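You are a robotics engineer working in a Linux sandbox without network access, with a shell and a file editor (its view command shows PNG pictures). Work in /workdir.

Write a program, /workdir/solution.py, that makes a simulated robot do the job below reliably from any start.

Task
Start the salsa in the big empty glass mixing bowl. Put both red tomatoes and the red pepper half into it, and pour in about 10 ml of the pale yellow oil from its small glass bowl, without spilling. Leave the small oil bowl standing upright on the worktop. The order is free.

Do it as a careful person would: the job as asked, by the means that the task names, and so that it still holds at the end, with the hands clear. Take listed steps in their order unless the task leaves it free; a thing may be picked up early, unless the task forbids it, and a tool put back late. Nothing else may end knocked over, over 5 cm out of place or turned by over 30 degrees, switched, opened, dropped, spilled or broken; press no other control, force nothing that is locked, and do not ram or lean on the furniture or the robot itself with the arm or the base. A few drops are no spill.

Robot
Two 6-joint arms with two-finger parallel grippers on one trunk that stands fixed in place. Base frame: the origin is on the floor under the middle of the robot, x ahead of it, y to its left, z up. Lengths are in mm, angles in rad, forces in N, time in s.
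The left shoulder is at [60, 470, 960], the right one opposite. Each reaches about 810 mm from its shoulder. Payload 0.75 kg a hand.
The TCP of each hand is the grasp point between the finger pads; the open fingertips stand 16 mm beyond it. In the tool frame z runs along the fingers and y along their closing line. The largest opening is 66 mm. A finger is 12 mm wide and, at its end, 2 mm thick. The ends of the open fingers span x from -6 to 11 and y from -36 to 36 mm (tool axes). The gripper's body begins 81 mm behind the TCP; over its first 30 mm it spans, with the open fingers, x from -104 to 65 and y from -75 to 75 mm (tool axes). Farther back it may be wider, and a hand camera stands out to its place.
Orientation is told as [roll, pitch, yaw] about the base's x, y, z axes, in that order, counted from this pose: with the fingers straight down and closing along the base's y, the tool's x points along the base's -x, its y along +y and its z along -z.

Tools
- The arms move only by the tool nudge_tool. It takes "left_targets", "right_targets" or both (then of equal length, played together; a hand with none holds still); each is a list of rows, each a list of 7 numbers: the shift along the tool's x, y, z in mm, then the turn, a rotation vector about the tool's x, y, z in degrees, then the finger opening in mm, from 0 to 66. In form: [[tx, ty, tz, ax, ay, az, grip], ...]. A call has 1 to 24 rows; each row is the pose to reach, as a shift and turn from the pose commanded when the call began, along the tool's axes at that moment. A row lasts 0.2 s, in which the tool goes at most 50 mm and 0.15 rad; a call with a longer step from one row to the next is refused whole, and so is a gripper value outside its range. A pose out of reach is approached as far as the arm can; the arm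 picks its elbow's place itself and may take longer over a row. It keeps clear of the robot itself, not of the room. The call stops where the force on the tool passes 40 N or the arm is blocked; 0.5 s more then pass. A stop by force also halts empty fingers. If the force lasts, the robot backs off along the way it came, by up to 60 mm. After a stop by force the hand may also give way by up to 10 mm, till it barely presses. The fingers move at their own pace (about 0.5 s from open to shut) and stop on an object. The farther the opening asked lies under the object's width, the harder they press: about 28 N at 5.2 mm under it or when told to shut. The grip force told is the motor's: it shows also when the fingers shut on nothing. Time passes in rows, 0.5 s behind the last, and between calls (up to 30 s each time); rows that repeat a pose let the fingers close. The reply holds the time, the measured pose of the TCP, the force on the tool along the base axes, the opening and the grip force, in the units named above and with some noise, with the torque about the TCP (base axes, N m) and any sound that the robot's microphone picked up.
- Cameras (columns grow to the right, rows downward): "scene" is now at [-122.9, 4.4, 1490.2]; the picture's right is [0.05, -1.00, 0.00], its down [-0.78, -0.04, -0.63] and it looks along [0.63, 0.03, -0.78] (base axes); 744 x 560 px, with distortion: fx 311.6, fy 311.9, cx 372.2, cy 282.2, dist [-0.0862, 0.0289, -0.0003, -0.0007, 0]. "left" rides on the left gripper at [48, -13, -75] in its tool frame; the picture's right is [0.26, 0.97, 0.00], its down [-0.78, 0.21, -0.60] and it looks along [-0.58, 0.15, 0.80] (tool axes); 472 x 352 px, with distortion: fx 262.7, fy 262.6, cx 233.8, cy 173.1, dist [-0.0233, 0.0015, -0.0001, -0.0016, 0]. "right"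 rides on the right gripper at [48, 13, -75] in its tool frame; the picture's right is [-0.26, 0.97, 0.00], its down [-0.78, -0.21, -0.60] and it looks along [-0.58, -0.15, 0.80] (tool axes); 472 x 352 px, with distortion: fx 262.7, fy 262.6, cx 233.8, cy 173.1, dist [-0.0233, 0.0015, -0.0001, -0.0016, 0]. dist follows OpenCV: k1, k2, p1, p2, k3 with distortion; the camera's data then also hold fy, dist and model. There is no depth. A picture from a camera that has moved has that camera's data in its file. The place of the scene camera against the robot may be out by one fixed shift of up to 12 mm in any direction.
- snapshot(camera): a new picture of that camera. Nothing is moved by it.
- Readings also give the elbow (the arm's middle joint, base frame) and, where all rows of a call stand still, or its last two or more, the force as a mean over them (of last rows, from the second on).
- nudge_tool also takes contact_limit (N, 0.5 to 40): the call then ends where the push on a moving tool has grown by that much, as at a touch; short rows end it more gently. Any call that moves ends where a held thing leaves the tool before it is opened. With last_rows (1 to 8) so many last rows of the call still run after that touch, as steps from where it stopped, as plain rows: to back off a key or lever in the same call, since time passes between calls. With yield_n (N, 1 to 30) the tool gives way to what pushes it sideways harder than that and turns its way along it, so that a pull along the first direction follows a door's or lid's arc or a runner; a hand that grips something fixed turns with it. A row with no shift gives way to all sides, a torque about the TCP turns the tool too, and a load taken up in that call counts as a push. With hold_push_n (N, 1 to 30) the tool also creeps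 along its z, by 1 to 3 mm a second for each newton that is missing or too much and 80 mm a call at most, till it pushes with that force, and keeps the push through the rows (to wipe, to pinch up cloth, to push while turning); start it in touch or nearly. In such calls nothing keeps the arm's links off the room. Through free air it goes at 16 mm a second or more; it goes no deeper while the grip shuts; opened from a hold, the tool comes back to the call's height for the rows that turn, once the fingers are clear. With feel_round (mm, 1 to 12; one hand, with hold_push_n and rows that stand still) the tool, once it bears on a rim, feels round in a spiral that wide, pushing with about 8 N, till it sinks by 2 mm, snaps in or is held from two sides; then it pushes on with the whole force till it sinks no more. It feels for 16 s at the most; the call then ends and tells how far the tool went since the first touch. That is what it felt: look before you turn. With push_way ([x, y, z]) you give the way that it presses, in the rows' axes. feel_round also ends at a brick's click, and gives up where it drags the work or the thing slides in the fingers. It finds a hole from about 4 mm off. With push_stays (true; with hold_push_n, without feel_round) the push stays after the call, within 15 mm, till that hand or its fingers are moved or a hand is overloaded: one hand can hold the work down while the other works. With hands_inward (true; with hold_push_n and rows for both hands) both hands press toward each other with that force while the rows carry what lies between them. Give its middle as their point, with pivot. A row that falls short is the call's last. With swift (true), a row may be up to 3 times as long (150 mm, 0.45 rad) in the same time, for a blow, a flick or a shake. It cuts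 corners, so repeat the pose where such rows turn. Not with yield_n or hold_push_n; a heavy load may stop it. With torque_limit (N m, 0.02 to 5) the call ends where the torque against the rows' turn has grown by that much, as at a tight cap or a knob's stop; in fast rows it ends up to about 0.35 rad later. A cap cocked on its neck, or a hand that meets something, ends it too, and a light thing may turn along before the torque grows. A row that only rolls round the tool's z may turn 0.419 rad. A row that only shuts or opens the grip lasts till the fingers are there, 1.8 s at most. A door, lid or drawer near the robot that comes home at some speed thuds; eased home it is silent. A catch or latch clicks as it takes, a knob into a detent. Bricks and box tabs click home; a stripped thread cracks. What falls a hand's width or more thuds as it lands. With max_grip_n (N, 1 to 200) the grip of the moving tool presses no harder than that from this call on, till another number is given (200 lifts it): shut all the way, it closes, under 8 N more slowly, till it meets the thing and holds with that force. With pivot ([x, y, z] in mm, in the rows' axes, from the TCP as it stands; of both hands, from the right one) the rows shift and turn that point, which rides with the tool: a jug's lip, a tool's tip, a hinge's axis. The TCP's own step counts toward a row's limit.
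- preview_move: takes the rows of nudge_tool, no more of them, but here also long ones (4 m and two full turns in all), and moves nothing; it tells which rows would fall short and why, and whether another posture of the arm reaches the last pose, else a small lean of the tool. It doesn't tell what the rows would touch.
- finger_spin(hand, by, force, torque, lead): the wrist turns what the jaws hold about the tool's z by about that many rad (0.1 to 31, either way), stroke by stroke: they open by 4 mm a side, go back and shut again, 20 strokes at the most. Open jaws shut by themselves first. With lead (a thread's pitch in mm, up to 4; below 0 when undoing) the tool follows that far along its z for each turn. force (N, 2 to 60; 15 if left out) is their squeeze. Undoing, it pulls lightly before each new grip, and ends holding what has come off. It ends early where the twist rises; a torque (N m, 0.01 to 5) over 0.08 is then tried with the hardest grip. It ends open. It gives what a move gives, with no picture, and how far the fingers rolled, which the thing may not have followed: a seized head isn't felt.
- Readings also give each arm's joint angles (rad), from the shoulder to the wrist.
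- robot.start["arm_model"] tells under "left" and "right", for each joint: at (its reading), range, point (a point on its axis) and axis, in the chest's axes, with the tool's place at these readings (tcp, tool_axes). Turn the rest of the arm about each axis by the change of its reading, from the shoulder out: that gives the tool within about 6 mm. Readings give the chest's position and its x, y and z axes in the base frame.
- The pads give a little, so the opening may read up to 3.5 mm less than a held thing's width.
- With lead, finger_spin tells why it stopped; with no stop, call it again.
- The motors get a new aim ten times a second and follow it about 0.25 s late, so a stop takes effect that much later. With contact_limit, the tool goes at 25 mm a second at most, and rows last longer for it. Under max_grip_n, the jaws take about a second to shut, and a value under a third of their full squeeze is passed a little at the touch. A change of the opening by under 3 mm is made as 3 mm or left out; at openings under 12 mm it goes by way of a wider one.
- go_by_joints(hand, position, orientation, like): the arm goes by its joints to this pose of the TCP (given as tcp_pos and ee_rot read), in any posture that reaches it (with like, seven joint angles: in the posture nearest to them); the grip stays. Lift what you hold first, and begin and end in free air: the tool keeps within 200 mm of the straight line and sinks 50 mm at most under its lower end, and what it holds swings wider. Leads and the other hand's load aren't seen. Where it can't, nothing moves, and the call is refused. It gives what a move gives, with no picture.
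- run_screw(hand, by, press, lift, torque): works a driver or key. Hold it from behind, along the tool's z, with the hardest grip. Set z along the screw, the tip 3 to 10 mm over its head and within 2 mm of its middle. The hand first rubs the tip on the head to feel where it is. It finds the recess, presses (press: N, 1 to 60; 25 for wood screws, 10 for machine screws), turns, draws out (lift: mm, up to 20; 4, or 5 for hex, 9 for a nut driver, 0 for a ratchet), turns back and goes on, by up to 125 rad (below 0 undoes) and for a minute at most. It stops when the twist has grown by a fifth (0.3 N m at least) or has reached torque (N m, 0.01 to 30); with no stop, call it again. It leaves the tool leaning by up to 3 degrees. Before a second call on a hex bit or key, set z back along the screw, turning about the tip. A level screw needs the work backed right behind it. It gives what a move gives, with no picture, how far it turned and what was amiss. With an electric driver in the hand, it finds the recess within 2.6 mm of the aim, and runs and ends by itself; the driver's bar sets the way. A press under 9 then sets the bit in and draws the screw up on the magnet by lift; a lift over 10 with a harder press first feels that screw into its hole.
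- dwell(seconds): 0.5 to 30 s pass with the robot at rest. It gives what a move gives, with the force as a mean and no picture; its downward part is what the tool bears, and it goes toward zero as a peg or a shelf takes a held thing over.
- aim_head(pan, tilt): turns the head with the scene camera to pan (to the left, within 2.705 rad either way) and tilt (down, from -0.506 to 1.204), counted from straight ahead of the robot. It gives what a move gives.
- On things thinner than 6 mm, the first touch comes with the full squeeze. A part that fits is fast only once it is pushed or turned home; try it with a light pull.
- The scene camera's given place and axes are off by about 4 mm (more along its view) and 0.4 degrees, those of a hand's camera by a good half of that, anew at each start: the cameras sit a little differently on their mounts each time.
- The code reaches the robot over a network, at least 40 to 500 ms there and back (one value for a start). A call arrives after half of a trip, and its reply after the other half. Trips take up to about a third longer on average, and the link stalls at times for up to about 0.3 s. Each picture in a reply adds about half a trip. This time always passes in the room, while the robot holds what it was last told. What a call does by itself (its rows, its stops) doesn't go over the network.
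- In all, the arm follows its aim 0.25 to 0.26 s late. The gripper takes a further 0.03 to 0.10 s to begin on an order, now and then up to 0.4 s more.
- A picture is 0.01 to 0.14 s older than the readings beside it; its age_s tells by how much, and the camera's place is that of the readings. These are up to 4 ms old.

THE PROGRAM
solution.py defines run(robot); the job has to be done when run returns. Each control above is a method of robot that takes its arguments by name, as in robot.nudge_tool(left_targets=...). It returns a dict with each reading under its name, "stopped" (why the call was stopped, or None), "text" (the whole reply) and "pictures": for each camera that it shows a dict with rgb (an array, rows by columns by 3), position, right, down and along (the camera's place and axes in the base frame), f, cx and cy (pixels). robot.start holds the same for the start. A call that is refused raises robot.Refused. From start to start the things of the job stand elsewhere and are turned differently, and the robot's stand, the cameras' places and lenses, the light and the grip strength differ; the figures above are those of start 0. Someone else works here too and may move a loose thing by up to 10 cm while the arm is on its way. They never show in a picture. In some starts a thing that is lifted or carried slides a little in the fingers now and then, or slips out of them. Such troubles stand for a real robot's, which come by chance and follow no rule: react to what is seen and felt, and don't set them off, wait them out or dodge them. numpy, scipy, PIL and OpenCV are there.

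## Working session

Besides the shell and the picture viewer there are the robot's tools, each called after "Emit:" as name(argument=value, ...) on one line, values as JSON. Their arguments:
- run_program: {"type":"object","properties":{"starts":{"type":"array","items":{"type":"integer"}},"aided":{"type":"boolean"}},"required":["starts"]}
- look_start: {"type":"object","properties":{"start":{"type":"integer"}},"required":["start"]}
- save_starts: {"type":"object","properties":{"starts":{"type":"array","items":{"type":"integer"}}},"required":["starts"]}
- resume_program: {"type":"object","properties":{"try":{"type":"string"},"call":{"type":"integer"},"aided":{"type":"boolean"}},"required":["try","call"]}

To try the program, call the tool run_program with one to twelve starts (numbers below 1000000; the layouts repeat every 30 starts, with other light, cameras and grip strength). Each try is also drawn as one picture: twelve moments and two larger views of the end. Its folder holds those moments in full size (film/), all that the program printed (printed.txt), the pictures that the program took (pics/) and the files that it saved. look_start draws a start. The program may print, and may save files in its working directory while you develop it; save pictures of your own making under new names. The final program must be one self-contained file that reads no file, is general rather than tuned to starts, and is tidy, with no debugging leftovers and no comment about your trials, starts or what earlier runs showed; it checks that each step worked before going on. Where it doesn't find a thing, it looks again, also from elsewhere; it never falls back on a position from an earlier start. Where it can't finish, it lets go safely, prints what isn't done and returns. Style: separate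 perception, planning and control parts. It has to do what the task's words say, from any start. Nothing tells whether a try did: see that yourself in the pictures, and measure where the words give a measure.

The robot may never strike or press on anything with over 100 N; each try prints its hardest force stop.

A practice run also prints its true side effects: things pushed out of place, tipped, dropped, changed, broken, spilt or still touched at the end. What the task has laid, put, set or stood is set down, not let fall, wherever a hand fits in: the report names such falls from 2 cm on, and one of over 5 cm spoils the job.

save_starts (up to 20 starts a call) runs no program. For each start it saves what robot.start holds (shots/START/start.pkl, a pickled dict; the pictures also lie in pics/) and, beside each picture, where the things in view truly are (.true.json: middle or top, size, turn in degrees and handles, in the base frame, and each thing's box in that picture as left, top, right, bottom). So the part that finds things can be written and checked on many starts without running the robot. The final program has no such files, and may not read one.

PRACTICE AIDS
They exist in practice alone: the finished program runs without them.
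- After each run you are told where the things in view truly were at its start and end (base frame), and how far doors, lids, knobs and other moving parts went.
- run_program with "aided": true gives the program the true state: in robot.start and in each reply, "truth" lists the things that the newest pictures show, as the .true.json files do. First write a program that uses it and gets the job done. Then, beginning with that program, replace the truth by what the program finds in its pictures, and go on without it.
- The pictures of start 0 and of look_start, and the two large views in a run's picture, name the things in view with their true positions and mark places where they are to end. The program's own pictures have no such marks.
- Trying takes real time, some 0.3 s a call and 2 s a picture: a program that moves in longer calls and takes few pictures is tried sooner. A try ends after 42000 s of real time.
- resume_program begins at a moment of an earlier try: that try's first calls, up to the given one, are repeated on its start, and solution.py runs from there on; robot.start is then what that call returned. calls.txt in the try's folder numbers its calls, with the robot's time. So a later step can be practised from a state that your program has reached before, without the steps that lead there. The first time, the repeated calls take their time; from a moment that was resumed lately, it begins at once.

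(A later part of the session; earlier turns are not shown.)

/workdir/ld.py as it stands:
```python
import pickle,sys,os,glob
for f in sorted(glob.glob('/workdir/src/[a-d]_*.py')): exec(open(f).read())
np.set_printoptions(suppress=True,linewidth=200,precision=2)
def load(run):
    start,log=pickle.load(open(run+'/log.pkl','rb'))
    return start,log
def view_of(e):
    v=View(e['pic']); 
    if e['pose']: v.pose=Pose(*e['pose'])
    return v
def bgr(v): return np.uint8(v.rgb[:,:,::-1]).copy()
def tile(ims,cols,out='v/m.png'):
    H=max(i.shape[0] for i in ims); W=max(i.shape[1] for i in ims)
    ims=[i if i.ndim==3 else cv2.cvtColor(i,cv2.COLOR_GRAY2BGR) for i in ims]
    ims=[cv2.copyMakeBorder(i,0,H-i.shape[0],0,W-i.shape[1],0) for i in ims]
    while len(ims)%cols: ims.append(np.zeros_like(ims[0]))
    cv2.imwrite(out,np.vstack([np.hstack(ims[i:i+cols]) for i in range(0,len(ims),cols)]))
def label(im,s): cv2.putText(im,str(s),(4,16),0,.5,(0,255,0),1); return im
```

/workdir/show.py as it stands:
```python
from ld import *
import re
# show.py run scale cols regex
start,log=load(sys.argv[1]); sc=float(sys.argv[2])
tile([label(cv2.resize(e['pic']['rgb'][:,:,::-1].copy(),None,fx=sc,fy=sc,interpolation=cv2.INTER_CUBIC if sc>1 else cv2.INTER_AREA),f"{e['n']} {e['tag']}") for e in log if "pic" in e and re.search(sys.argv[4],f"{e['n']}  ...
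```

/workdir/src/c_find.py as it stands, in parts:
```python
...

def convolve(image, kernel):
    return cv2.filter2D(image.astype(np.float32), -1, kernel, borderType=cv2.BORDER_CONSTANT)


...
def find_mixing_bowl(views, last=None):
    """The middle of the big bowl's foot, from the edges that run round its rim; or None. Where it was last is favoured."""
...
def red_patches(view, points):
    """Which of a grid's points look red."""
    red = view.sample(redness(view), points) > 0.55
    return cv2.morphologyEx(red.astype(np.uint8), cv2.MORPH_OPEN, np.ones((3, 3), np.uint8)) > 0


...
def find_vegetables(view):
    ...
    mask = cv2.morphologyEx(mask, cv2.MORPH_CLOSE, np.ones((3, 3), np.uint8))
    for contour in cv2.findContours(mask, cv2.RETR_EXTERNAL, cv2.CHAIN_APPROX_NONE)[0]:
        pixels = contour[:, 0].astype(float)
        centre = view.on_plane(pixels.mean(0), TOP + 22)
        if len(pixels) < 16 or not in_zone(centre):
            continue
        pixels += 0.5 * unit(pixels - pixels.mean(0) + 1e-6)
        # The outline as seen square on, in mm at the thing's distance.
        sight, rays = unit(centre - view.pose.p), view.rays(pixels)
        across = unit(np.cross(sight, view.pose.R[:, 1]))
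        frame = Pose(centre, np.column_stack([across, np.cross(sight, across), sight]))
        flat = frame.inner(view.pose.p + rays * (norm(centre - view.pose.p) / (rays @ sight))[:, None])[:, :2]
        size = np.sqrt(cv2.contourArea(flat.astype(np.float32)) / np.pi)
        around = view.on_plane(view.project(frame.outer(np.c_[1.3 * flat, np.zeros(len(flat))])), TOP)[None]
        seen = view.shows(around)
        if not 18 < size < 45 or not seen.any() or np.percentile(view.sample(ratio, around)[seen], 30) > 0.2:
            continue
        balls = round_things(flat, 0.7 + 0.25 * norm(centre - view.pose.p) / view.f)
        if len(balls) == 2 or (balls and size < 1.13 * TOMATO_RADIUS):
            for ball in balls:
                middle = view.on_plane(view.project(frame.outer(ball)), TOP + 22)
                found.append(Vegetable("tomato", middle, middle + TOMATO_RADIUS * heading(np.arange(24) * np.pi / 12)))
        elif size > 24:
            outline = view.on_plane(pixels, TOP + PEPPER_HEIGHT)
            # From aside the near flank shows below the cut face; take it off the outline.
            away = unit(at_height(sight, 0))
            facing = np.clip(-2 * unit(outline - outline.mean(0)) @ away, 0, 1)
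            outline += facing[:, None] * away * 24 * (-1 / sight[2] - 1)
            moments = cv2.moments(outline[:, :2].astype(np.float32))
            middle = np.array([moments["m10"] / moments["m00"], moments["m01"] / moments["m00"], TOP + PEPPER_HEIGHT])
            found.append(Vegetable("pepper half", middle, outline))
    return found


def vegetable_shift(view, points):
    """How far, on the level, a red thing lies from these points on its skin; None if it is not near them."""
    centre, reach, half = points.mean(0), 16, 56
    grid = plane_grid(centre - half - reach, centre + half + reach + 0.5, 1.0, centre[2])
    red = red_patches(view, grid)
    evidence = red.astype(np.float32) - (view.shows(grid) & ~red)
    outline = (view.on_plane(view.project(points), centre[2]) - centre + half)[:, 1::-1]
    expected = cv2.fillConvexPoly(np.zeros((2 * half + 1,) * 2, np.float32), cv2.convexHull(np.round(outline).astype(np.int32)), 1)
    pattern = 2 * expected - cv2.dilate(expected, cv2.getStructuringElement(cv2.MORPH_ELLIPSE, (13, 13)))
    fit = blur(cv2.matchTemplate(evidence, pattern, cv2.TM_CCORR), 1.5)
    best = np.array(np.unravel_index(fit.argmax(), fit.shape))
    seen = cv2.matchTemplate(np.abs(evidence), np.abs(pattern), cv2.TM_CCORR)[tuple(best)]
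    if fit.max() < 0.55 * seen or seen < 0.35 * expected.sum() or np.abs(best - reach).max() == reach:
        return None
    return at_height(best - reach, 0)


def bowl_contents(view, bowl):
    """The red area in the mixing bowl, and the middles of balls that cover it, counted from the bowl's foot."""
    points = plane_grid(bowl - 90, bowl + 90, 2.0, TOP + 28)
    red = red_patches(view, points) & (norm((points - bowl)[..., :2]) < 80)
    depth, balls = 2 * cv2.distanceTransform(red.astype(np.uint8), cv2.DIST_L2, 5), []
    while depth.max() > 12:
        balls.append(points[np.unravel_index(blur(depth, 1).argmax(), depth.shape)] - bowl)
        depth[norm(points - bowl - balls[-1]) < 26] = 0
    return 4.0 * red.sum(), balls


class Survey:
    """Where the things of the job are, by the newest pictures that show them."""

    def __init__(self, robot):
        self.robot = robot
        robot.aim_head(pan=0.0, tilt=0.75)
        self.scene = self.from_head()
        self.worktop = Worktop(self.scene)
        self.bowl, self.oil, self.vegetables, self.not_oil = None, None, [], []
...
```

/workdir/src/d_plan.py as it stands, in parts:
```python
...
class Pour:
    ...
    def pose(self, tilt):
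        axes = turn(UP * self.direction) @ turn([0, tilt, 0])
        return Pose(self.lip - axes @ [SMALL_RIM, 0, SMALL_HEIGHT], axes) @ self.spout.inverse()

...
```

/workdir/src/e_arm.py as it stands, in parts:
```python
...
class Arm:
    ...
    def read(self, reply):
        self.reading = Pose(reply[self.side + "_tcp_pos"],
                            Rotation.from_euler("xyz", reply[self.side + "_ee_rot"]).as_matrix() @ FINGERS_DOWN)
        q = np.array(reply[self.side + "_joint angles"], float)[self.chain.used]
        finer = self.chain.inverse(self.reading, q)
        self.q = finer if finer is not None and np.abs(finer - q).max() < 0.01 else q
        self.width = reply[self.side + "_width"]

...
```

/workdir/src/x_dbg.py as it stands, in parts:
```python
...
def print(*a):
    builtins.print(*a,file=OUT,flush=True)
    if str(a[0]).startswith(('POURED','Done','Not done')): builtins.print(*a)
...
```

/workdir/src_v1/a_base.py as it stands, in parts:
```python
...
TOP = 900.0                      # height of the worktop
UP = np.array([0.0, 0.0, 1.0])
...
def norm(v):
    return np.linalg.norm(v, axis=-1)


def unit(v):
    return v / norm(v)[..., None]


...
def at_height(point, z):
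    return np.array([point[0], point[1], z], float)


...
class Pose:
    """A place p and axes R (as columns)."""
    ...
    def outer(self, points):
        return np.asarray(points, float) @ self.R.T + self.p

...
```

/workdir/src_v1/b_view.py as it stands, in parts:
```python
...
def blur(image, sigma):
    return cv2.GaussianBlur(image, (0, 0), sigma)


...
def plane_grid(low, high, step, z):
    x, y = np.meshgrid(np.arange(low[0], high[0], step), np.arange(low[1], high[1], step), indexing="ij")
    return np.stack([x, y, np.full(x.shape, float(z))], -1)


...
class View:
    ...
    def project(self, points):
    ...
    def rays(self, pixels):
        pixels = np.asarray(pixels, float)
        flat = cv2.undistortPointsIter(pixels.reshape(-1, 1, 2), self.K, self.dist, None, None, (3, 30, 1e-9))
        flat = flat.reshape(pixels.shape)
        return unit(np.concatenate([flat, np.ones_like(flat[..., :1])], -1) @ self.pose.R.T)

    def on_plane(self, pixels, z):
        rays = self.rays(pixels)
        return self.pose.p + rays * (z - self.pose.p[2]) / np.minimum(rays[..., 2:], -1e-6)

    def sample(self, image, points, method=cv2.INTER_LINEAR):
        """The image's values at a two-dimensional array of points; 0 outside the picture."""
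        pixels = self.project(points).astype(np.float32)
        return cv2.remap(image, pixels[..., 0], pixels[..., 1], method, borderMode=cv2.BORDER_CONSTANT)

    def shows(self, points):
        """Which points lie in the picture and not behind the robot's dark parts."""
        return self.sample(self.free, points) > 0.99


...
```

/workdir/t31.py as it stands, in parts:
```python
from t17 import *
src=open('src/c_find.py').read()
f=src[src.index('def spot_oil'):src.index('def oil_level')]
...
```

View /workdir/runs/068_start52/film.png

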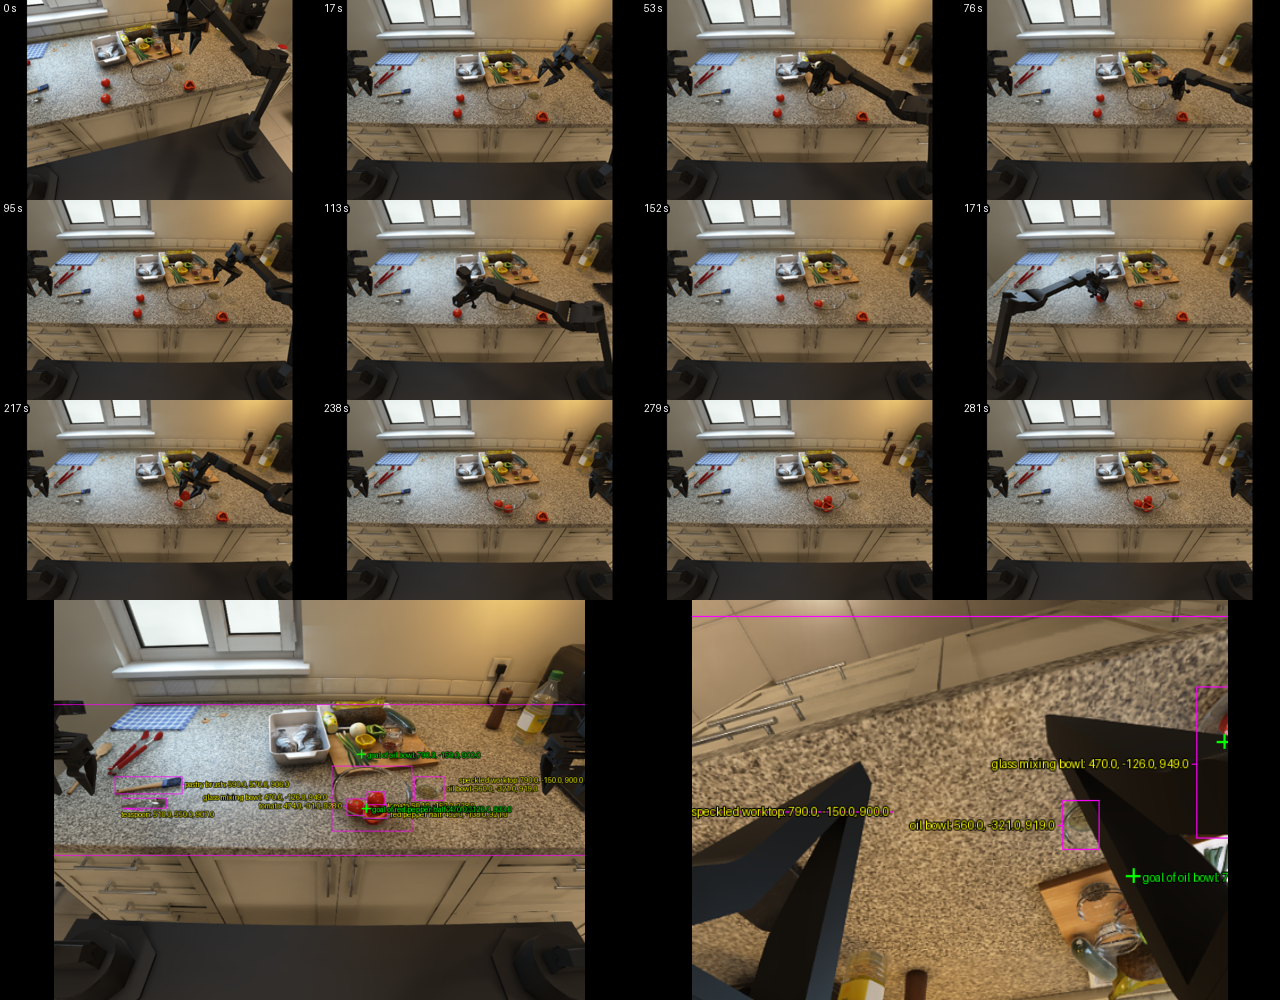

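```bash
cd /workdir; python3 show.py runs/068_start52 1 4 '^(11[4-9]|12[0-9]|13[0-5]) '
```

```text
(no output)
```

View /workdir/v/m.png

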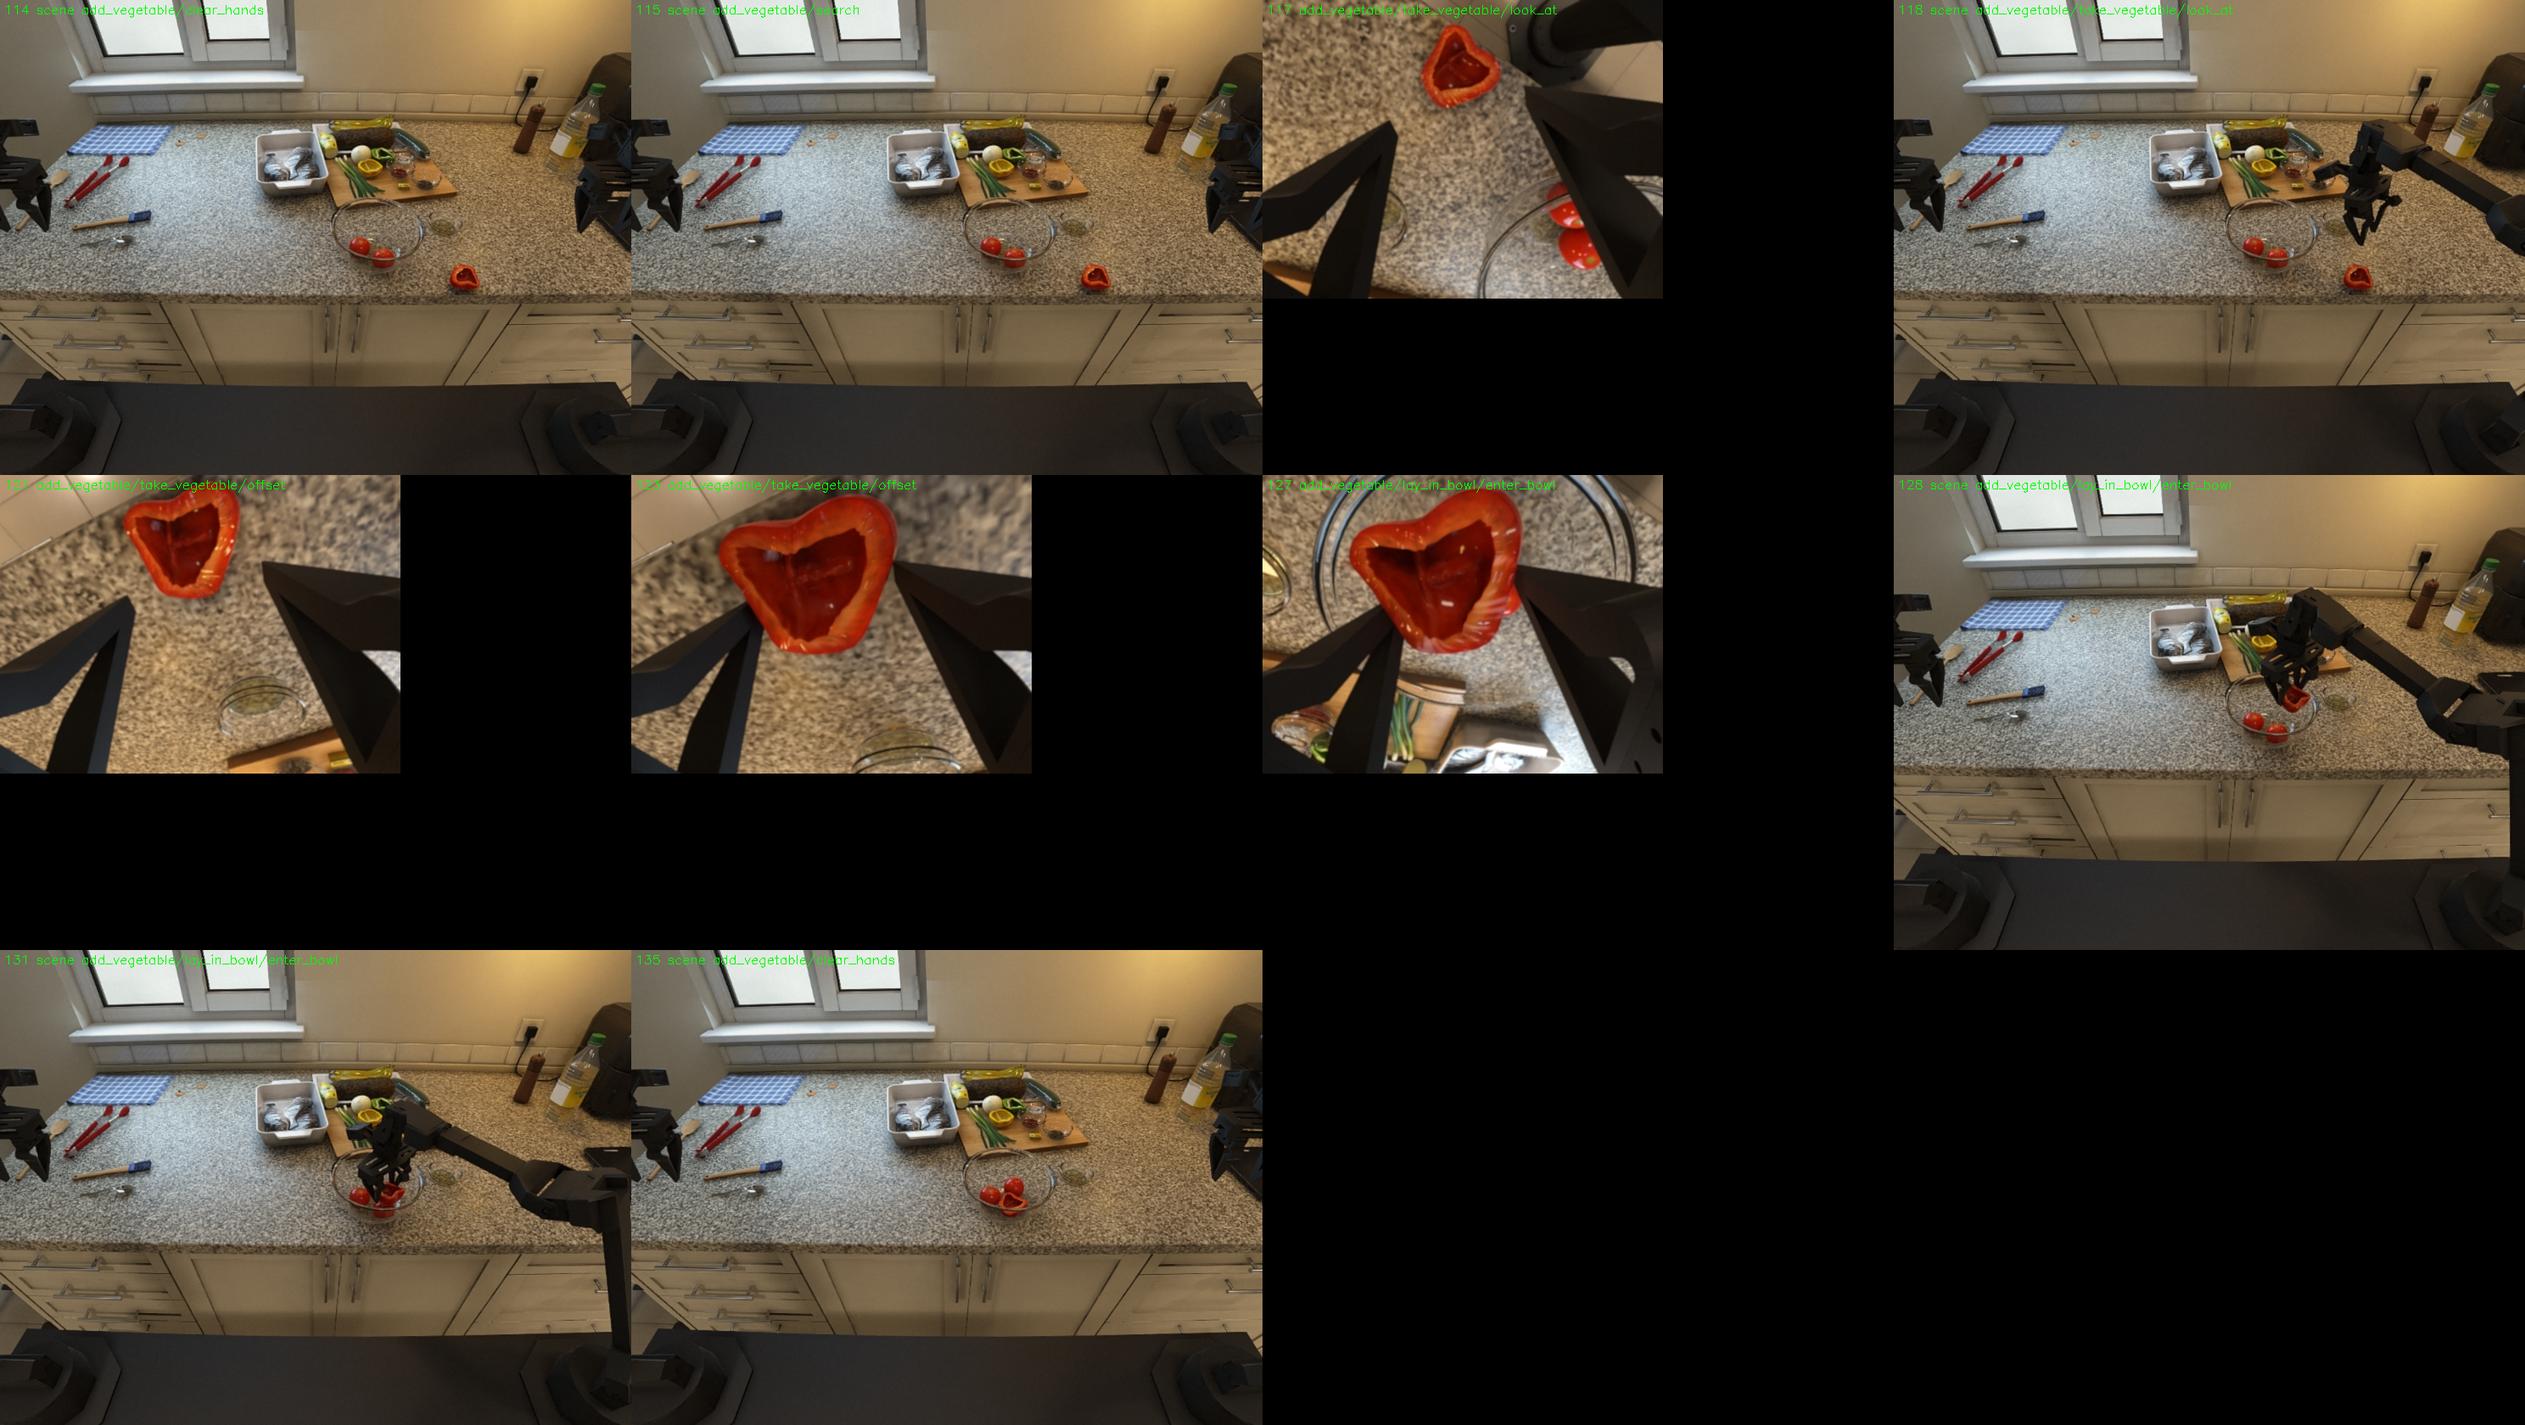

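```bash
cd /workdir; cat > t57.py <<'E'
from ld import *
import re
ims=[]
for run in sys.argv[1:]:
    start,log=load(run)
    bowl=None
    for e in log:
        if e.get('side')=='scene' and 'pic' in e and e['tag']=='scene add_vegetable/search':
            v=view_of(e); bowl=find_mixing_bowl([v],bowl)
            if bowl is None: continue
            area,balls=bowl_contents(v,bowl)
            if area<300: continue
            pts=plane_grid(bowl-90,bowl+90,0.8,TOP+28)
            im=np.uint8(v.sample(v.rgb,pts,cv2.INTER_CUBIC).clip(0,255)[::-1,::-1,::-1]).copy()
            red=np.uint8(red_patches(v,plane_grid(bowl-90,bowl+90,2.0,TOP+28)))[::-1,::-1]
            red=cv2.resize(red,im.shape[:2],interpolation=cv2.INTER_NEAREST)
            cv2.drawContours(im,cv2.findContours(red,cv2.RETR_LIST,cv2.CHAIN_APPROX_NONE)[0],-1,(255,255,0),1)
            for b in balls: cv2.circle(im,(int((90-b[1])/.8),int((90-b[0])/.8)),int(23.5/.8),(0,255,0),1)
            ims.append(label(im,'%s %d %d'%(run[-2:],e['n'],area)))
tile(ims,9)
E
python3 t57.py runs/068_start* runs/067_start*
```

```text
(no output)
```

View /workdir/v/m.png

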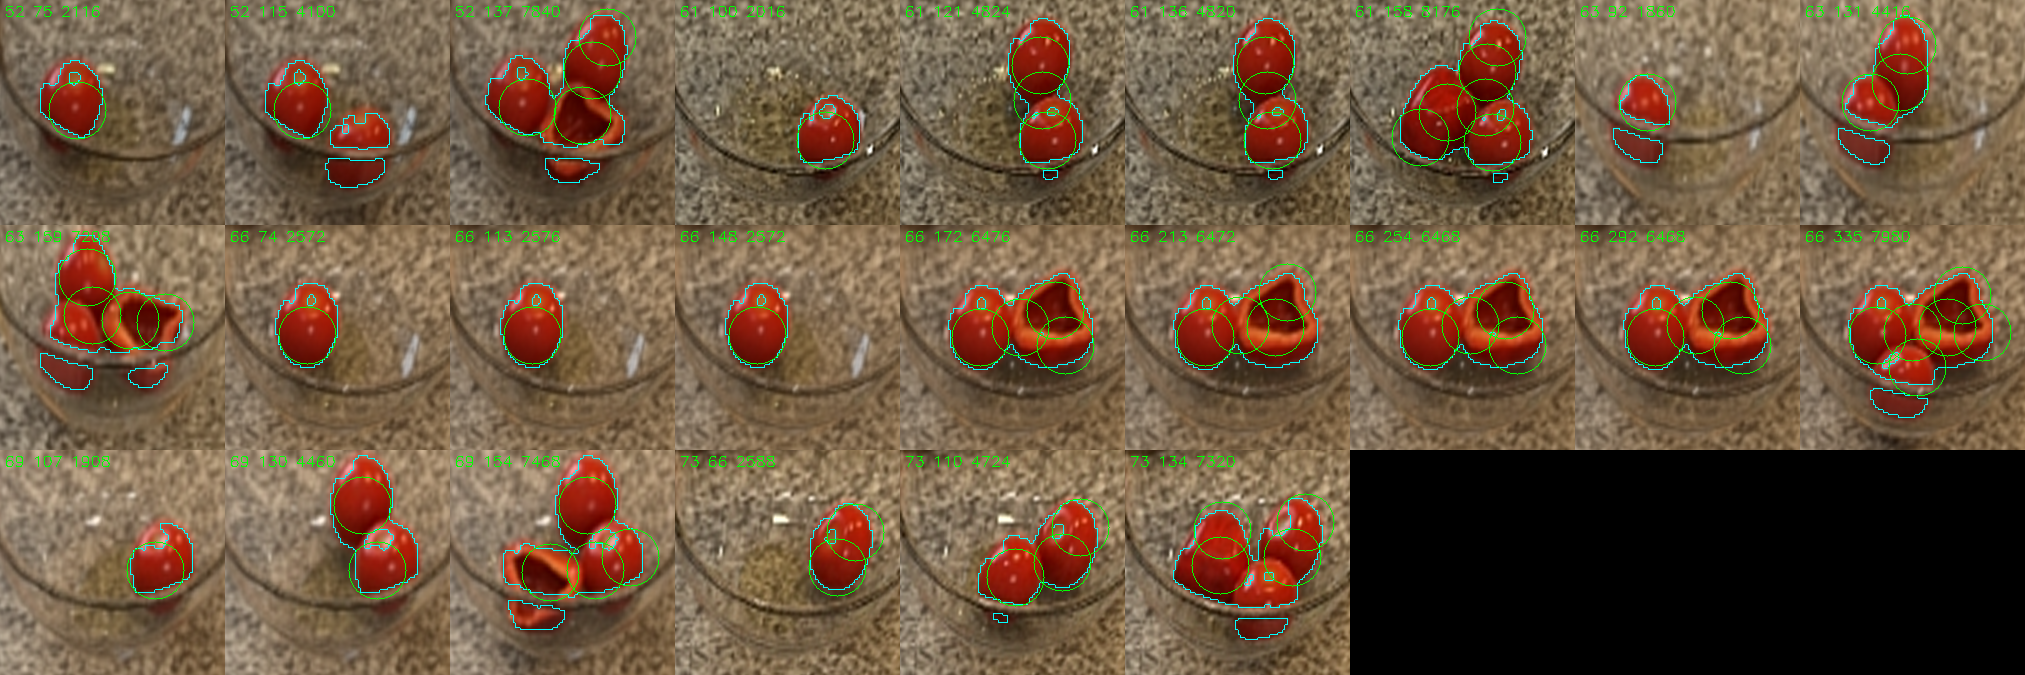

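```bash
cd /workdir; python3 - <<'E'
import re
p='src/c_find.py'; s=open(p).read()
old=s[s.index('def bowl_contents'):s.index('class Survey')]
new='''def bowl_contents(view, bowl):
    """The red area in the mixing bowl, and the middles of balls that cover it, counted from the bowl's foot."""
    level = bowl + 29 * UP
    square = facing(view, level).outer(plane_grid((-100, -100), (100, 100), 1.0, 0))
    places = view.on_plane(view.project(square), level[2]) - bowl
    # The glass rim cuts a band out of what lies behind it.
    red = cv2.morphologyEx(np.uint8(red_patches(view, square)), cv2.MORPH_CLOSE, disc(7)) * (norm(places[..., :2]) < 90)
    depth, balls = blur(cv2.distanceTransform(red, cv2.DIST_L2, 5), 2), []
    while depth.max() > 13:
        best = np.unravel_index(depth.argmax(), depth.shape)
        balls.append(places[best])
        depth[norm(square - square[best]) < 27] = 0
    return float(red.sum()), balls


'''
s=s.replace(old,new)
s=s.replace('''def convolve(image, kernel):''','''def disc(radius):
    return cv2.getStructuringElement(cv2.MORPH_ELLIPSE, (2 * radius + 1,) * 2)


def facing(view, point):
    """A frame at the point whose z runs along the camera's line of sight."""
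    sight = unit(point - view.pose.p)
    across = unit(np.cross(sight, view.pose.R[:, 1]))
    return Pose(point, np.column_stack([across, np.cross(sight, across), sight]))


def convolve(image, kernel):''')
s=s.replace('''        sight, rays = unit(centre - view.pose.p), view.rays(pixels)
        across = unit(np.cross(sight, view.pose.R[:, 1]))
        frame = Pose(centre, np.column_stack([across, np.cross(sight, across), sight]))
''','''        frame, rays = facing(view, centre), view.rays(pixels)
        sight = frame.R[:, 2]
''')
s=s.replace('''            facing = np.clip(-2 * unit(outline - outline.mean(0)) @ away, 0, 1)
            outline += facing[:, None] * away''','''            nearness = np.clip(-2 * unit(outline - outline.mean(0)) @ away, 0, 1)
            outline += nearness[:, None] * away''')
s=s.replace("cv2.dilate(expected, cv2.getStructuringElement(cv2.MORPH_ELLIPSE, (13, 13)))","cv2.dilate(expected, disc(6))")
open(p,'w').write(s)
E
python3 t57.py runs/068_start*
cat > t58.py <<'E'
from ld import *
ims=[]
for run in sys.argv[1:]:
    start,log=load(run); giver=None
    for e in log:
        if 'pic' not in e or 'hand_over' not in e['tag']: continue
        if e['holds']: giver=e; continue
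        if not e['tag'].endswith('offset'): continue
        view=view_of(e); points=Pose(*giver['tool']).outer(giver['shape'])
        centre, reach, half = points.mean(0), 16, 56
        grid = plane_grid(centre - half - reach, centre + half + reach + 0.5, 1.0, centre[2])
        red = red_patches(view, grid)
        evidence = red.astype(np.float32) - (view.shows(grid) & ~red)
        outline = (view.on_plane(view.project(points), centre[2]) - centre + half)[:, 1::-1]
        expected = cv2.fillConvexPoly(np.zeros((2 * half + 1,) * 2, np.float32), cv2.convexHull(np.round(outline).astype(np.int32)), 1)
        pattern = 2 * expected - cv2.dilate(expected, disc(6))
        fit = blur(cv2.matchTemplate(evidence, pattern, cv2.TM_CCORR), 1.5)
        best = np.array(np.unravel_index(fit.argmax(), fit.shape))
        seen = cv2.matchTemplate(np.abs(evidence), np.abs(pattern), cv2.TM_CCORR)[tuple(best)]
        print(run[-2:],e['n'],best-reach,'fit %.2f seen %.2f'%(fit.max()/seen,seen/expected.sum()),vegetable_shift(view,points))
        im=cv2.cvtColor(np.uint8(127+127*evidence),cv2.COLOR_GRAY2BGR)
        cv2.drawContours(im,cv2.findContours(np.uint8(expected),cv2.RETR_LIST,cv2.CHAIN_APPROX_NONE)[0],-1,(0,0,255),1,offset=(int(best[1]),int(best[0])))
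        ims.append(label(cv2.resize(im,None,fx=1.5,fy=1.5),'%s %d'%(run[-2:],e['n'])))
tile(ims,8,'v/m2.png')
E
python3 t58.py runs/068_start*
```

```text
52 96 [-1 -2] fit 0.73 seen 0.97 [-1. -2.  0.]
52 99 [ 0 -2] fit 0.78 seen 0.79 [ 0. -2.  0.]
63 73 [ 2 -4] fit 0.81 seen 0.96 [ 2. -4.  0.]
63 75 [ 1 -3] fit 0.77 seen 0.69 [ 1. -3.  0.]
63 113 [-3 -7] fit 0.79 seen 1.05 [-3. -7.  0.]
63 115 [-2 -6] fit 0.71 seen 0.86 [-2. -6.  0.]
66 91 [-3  0] fit 0.59 seen 0.99 [-3.  0.  0.]
66 97 [-3 -1] fit 0.45 seen 0.83 None
66 134 [4 5] fit 0.57 seen 0.99 [4. 5. 0.]
66 136 [16 -8] fit 0.39 seen 0.89 None
66 194 [-3 -2] fit 0.59 seen 1.04 [-3. -2.  0.]
66 200 [-6 -2] fit 0.48 seen 0.85 None
66 236 [0 1] fit 0.58 seen 0.99 [0. 1. 0.]
66 242 [ 4 -3] fit 0.41 seen 0.86 None
66 274 [2 0] fit 0.62 seen 1.00 [2. 0. 0.]
66 280 [ 5 -1] fit 0.50 seen 0.86 None
66 316 [ 0 -5] fit 0.73 seen 1.02 [ 0. -5.  0.]
66 318 [ 1 -5] fit 0.66 seen 0.87 [ 1. -5.  0.]
73 91 [1 4] fit 0.63 seen 1.01 [1. 4. 0.]
73 94 [2 1] fit 0.55 seen 0.84 None
```

View /workdir/v/m.png

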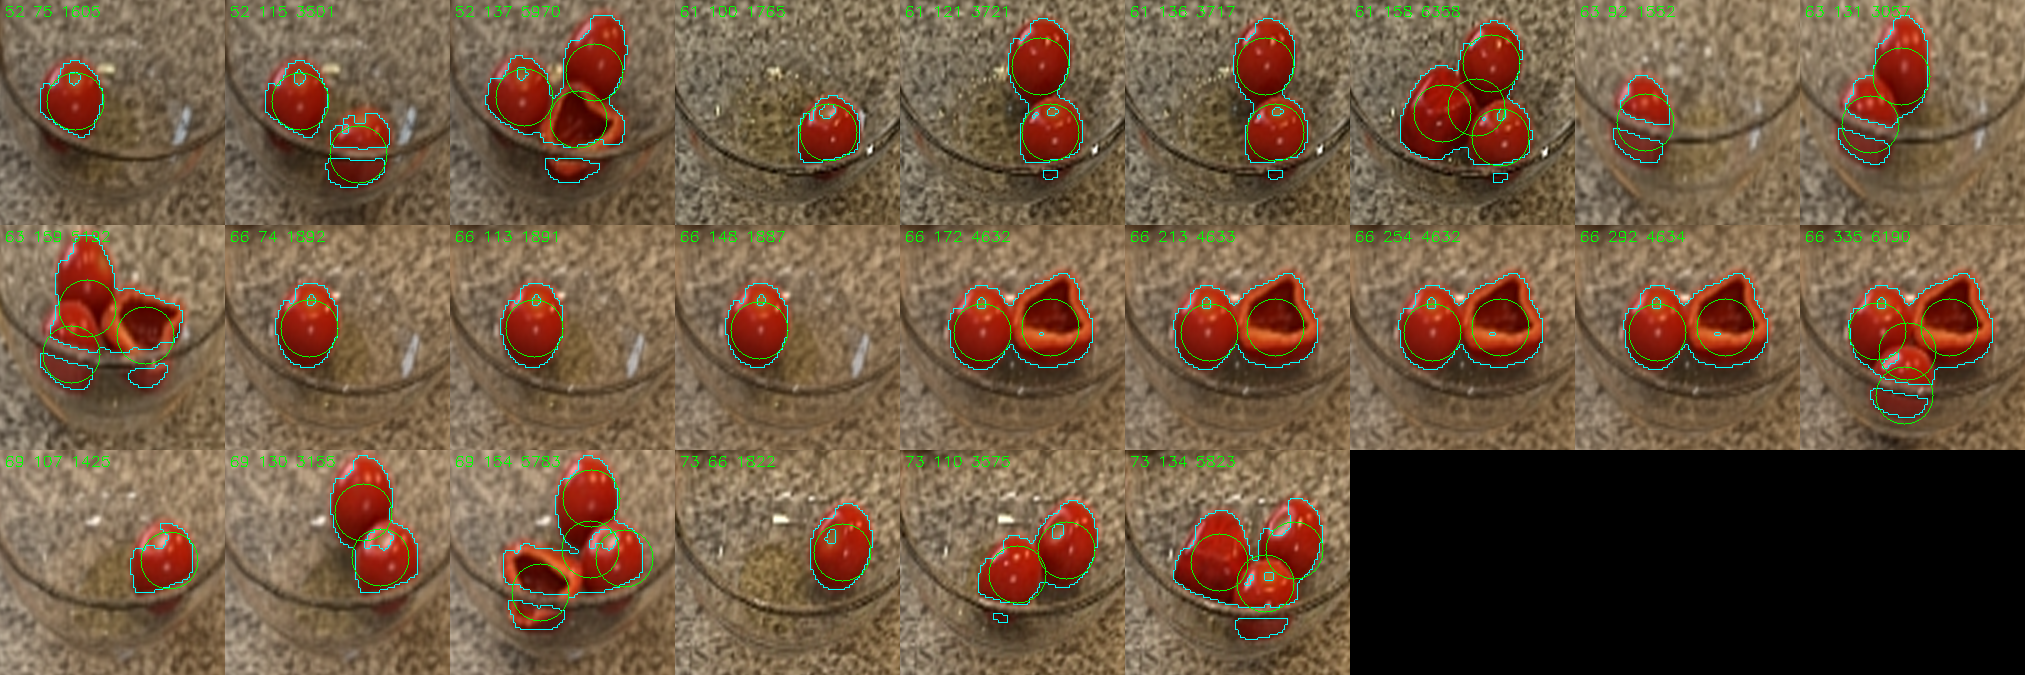

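View /workdir/v/m2.png

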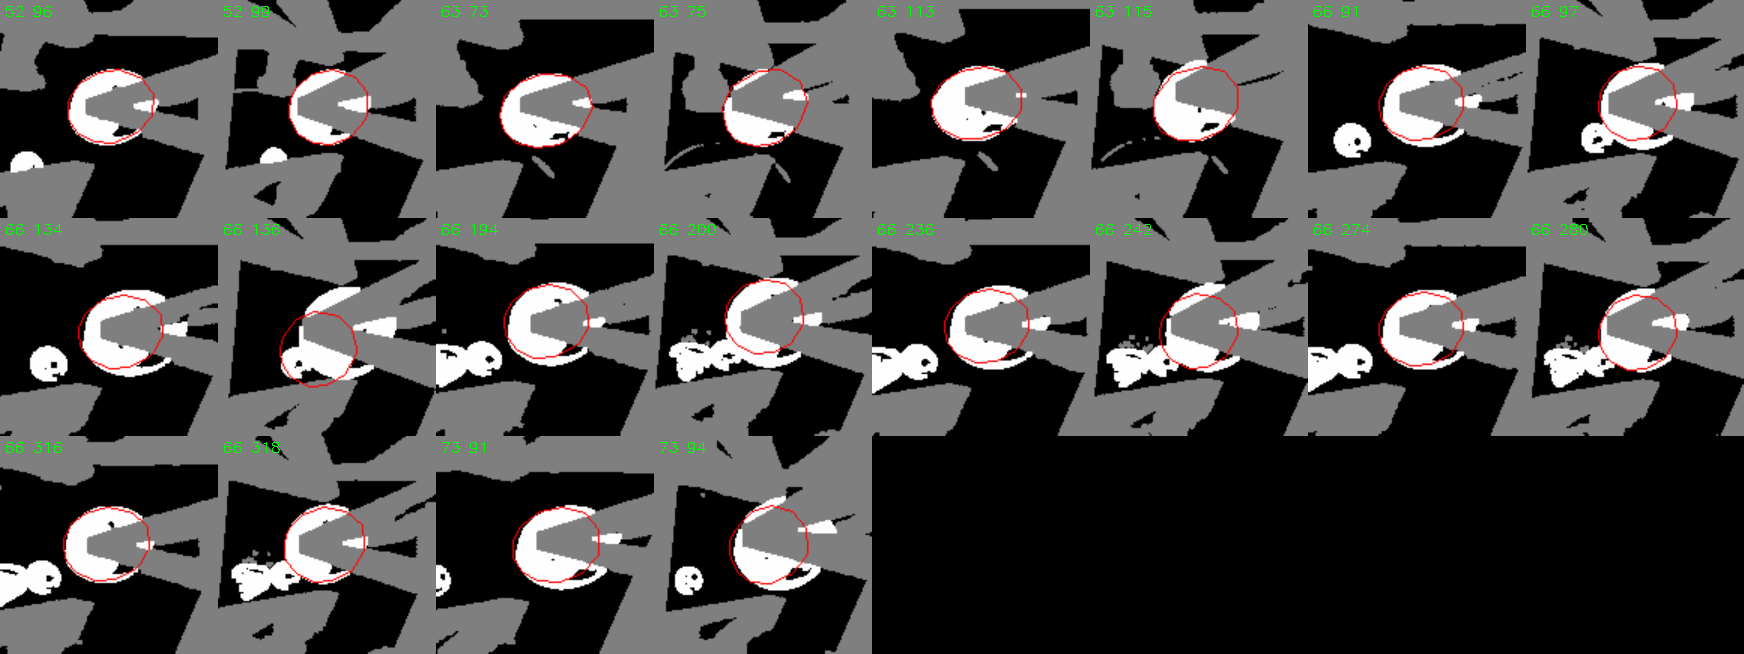

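```bash
cd /workdir; python3 - <<'E'
p='src/c_find.py'; s=open(p).read()
old=s[s.index('def vegetable_shift'):s.index('def bowl_contents')]
new='''def vegetable_shift(view, points):
    """How far, on the level, a red thing lies from these points on its skin; None if it is not near them."""
    centre, reach, half = points.mean(0), 16, 60
    grid = plane_grid(centre - half - reach, centre + half + reach + 0.5, 1.0, centre[2])
    red = red_patches(view, grid)
    evidence = red.astype(np.float32) - (view.shows(grid) & ~red)
    best_match, shift = 0.55, None
    for size in (1.0, 1.06, 1.12, 1.18):
        outline = (view.on_plane(view.project(centre + size * (points - centre)), centre[2]) - centre + half)[:, 1::-1]
        expected = cv2.fillConvexPoly(np.zeros((2 * half + 1,) * 2, np.float32), cv2.convexHull(np.int32(outline + 0.5)), 1)
        pattern = 2 * expected - cv2.dilate(expected, disc(6))
        fit = blur(cv2.matchTemplate(evidence, pattern, cv2.TM_CCORR), 1.5)
        best = np.array(np.unravel_index(fit.argmax(), fit.shape))
        seen = cv2.matchTemplate(np.abs(evidence), np.abs(pattern), cv2.TM_CCORR)[tuple(best)]
        if seen > 0.35 * expected.sum() and fit.max() > best_match * seen and np.abs(best - reach).max() < reach:
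            best_match, shift = fit.max() / seen, at_height(best - reach, 0)
    return shift


'''
s=s.replace(old,new); open(p,'w').write(s)
E
cat > t58.py <<'E'
from ld import *
def scan(view,points):
    centre, reach, half = points.mean(0), 16, 60
    grid = plane_grid(centre - half - reach, centre + half + reach + 0.5, 1.0, centre[2])
    red = red_patches(view, grid)
    evidence = red.astype(np.float32) - (view.shows(grid) & ~red); out=[]
    for size in (0.94,1.0, 1.06, 1.12, 1.18,1.24):
        outline = (view.on_plane(view.project(centre + size * (points - centre)), centre[2]) - centre + half)[:, 1::-1]
        expected = cv2.fillConvexPoly(np.zeros((2 * half + 1,) * 2, np.float32), cv2.convexHull(np.int32(outline + 0.5)), 1)
        pattern = 2 * expected - cv2.dilate(expected, disc(6))
        fit = blur(cv2.matchTemplate(evidence, pattern, cv2.TM_CCORR), 1.5)
        best = np.array(np.unravel_index(fit.argmax(), fit.shape))
        seen = cv2.matchTemplate(np.abs(evidence), np.abs(pattern), cv2.TM_CCORR)[tuple(best)]
        out.append('%.2f(%d,%d)'%(fit.max()/seen,*(best-reach)))
    return ' '.join('%-13s'%o for o in out)
for run in sys.argv[1:]:
    start,log=load(run); giver=None
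    for e in log:
        if 'pic' not in e or 'hand_over' not in e['tag']: continue
        if e['holds']: giver=e; continue
        if not e['tag'].endswith('offset'): continue
        view=view_of(e); points=Pose(*giver['tool']).outer(giver['shape'])
        print(run[-2:],e['n'],giver['width'],scan(view,points),vegetable_shift(view,points), 'dist %.0f'%norm(points.mean(0)-view.pose.p))
E
python3 t58.py runs/068_start*
```

```text
52 96 47.4 0.60(-2,-4)   0.73(-1,-2)   0.78(0,-1)    0.71(-1,0)    0.62(0,1)     0.54(0,3)     [ 0. -1.  0.] dist 136
52 99 47.4 0.65(0,-3)    0.78(0,-2)    0.76(0,-1)    0.67(0,1)     0.58(-1,2)    0.48(-1,4)    [ 0. -2.  0.] dist 95
63 73 46.8 0.73(1,-5)    0.81(2,-4)    0.75(1,-3)    0.68(1,-1)    0.58(1,0)     0.49(1,2)     [ 2. -4.  0.] dist 130
63 75 46.8 0.66(3,-4)    0.77(1,-3)    0.75(1,-2)    0.68(0,-1)    0.62(-2,0)    0.53(-2,1)    [ 1. -3.  0.] dist 88
63 113 48.6 0.68(-2,-9)   0.79(-3,-7)   0.80(-3,-6)   0.73(-3,-5)   0.65(-3,-3)   0.57(-3,-1)   [-3. -6.  0.] dist 133
63 115 48.6 0.62(0,-8)    0.71(-2,-6)   0.77(-3,-6)   0.76(-4,-4)   0.69(-5,-3)   0.63(-6,-2)   [-3. -6.  0.] dist 93
66 91 47.6 0.56(-3,-2)   0.59(-3,0)    0.69(-1,3)    0.76(-2,4)    0.74(-2,5)    0.65(-2,6)    [-2.  4.  0.] dist 142
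66 97 47.6 0.42(16,-14)  0.45(-3,-1)   0.53(0,1)     0.66(-1,3)    0.70(-1,4)    0.64(-1,5)    [-1.  4.  0.] dist 101
66 134 48.1 0.55(6,3)     0.57(4,5)     0.62(3,6)     0.68(4,10)    0.77(5,12)    0.74(5,12)    [ 5. 12.  0.] dist 141
66 136 48.1 0.36(16,-9)   0.39(16,-8)   0.42(6,2)     0.51(7,6)     0.64(6,8)     0.70(6,9)     [6. 8. 0.] dist 99
66 194 47.8 0.56(-2,-5)   0.59(-3,-2)   0.69(-1,1)    0.78(-1,2)    0.76(-1,3)    0.67(-1,4)    [-1.  2.  0.] dist 141
66 200 47.8 0.44(2,-8)    0.48(-6,-2)   0.47(-1,-3)   0.61(-1,1)    0.71(-2,2)    0.71(-2,3)    [-2.  2.  0.] dist 100
66 236 48.2 0.55(1,-1)    0.58(0,1)     0.65(1,4)     0.75(1,6)     0.77(1,7)     0.69(1,8)     [1. 7. 0.] dist 143
66 242 48.2 0.38(5,-5)    0.41(4,-3)    0.50(4,1)     0.62(3,3)     0.69(2,4)     0.66(1,6)     [2. 4. 0.] dist 101
66 274 47.6 0.59(1,-3)    0.62(2,0)     0.73(2,3)     0.77(2,4)     0.71(2,5)     0.62(2,6)     [2. 4. 0.] dist 141
66 280 47.6 0.43(3,-4)    0.50(5,-1)    0.63(4,1)     0.68(4,2)     0.63(3,3)     0.57(2,5)     [4. 2. 0.] dist 100
66 316 48.8 0.62(-1,-7)   0.73(0,-5)    0.78(0,-4)    0.72(0,-3)    0.63(0,-1)    0.54(0,0)     [ 0. -4.  0.] dist 139
66 318 48.8 0.53(0,-7)    0.66(1,-5)    0.71(1,-5)    0.66(1,-3)    0.58(0,-2)    0.48(3,-1)    [ 1. -5.  0.] dist 98
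73 91 48.1 0.57(3,2)     0.63(1,4)     0.68(3,7)     0.78(3,9)     0.77(3,10)    0.68(2,11)    [3. 9. 0.] dist 134
73 94 48.1 0.54(7,1)     0.55(2,1)     0.55(1,3)     0.60(2,6)     0.71(2,8)     0.75(2,9)     [2. 8. 0.] dist 93
```

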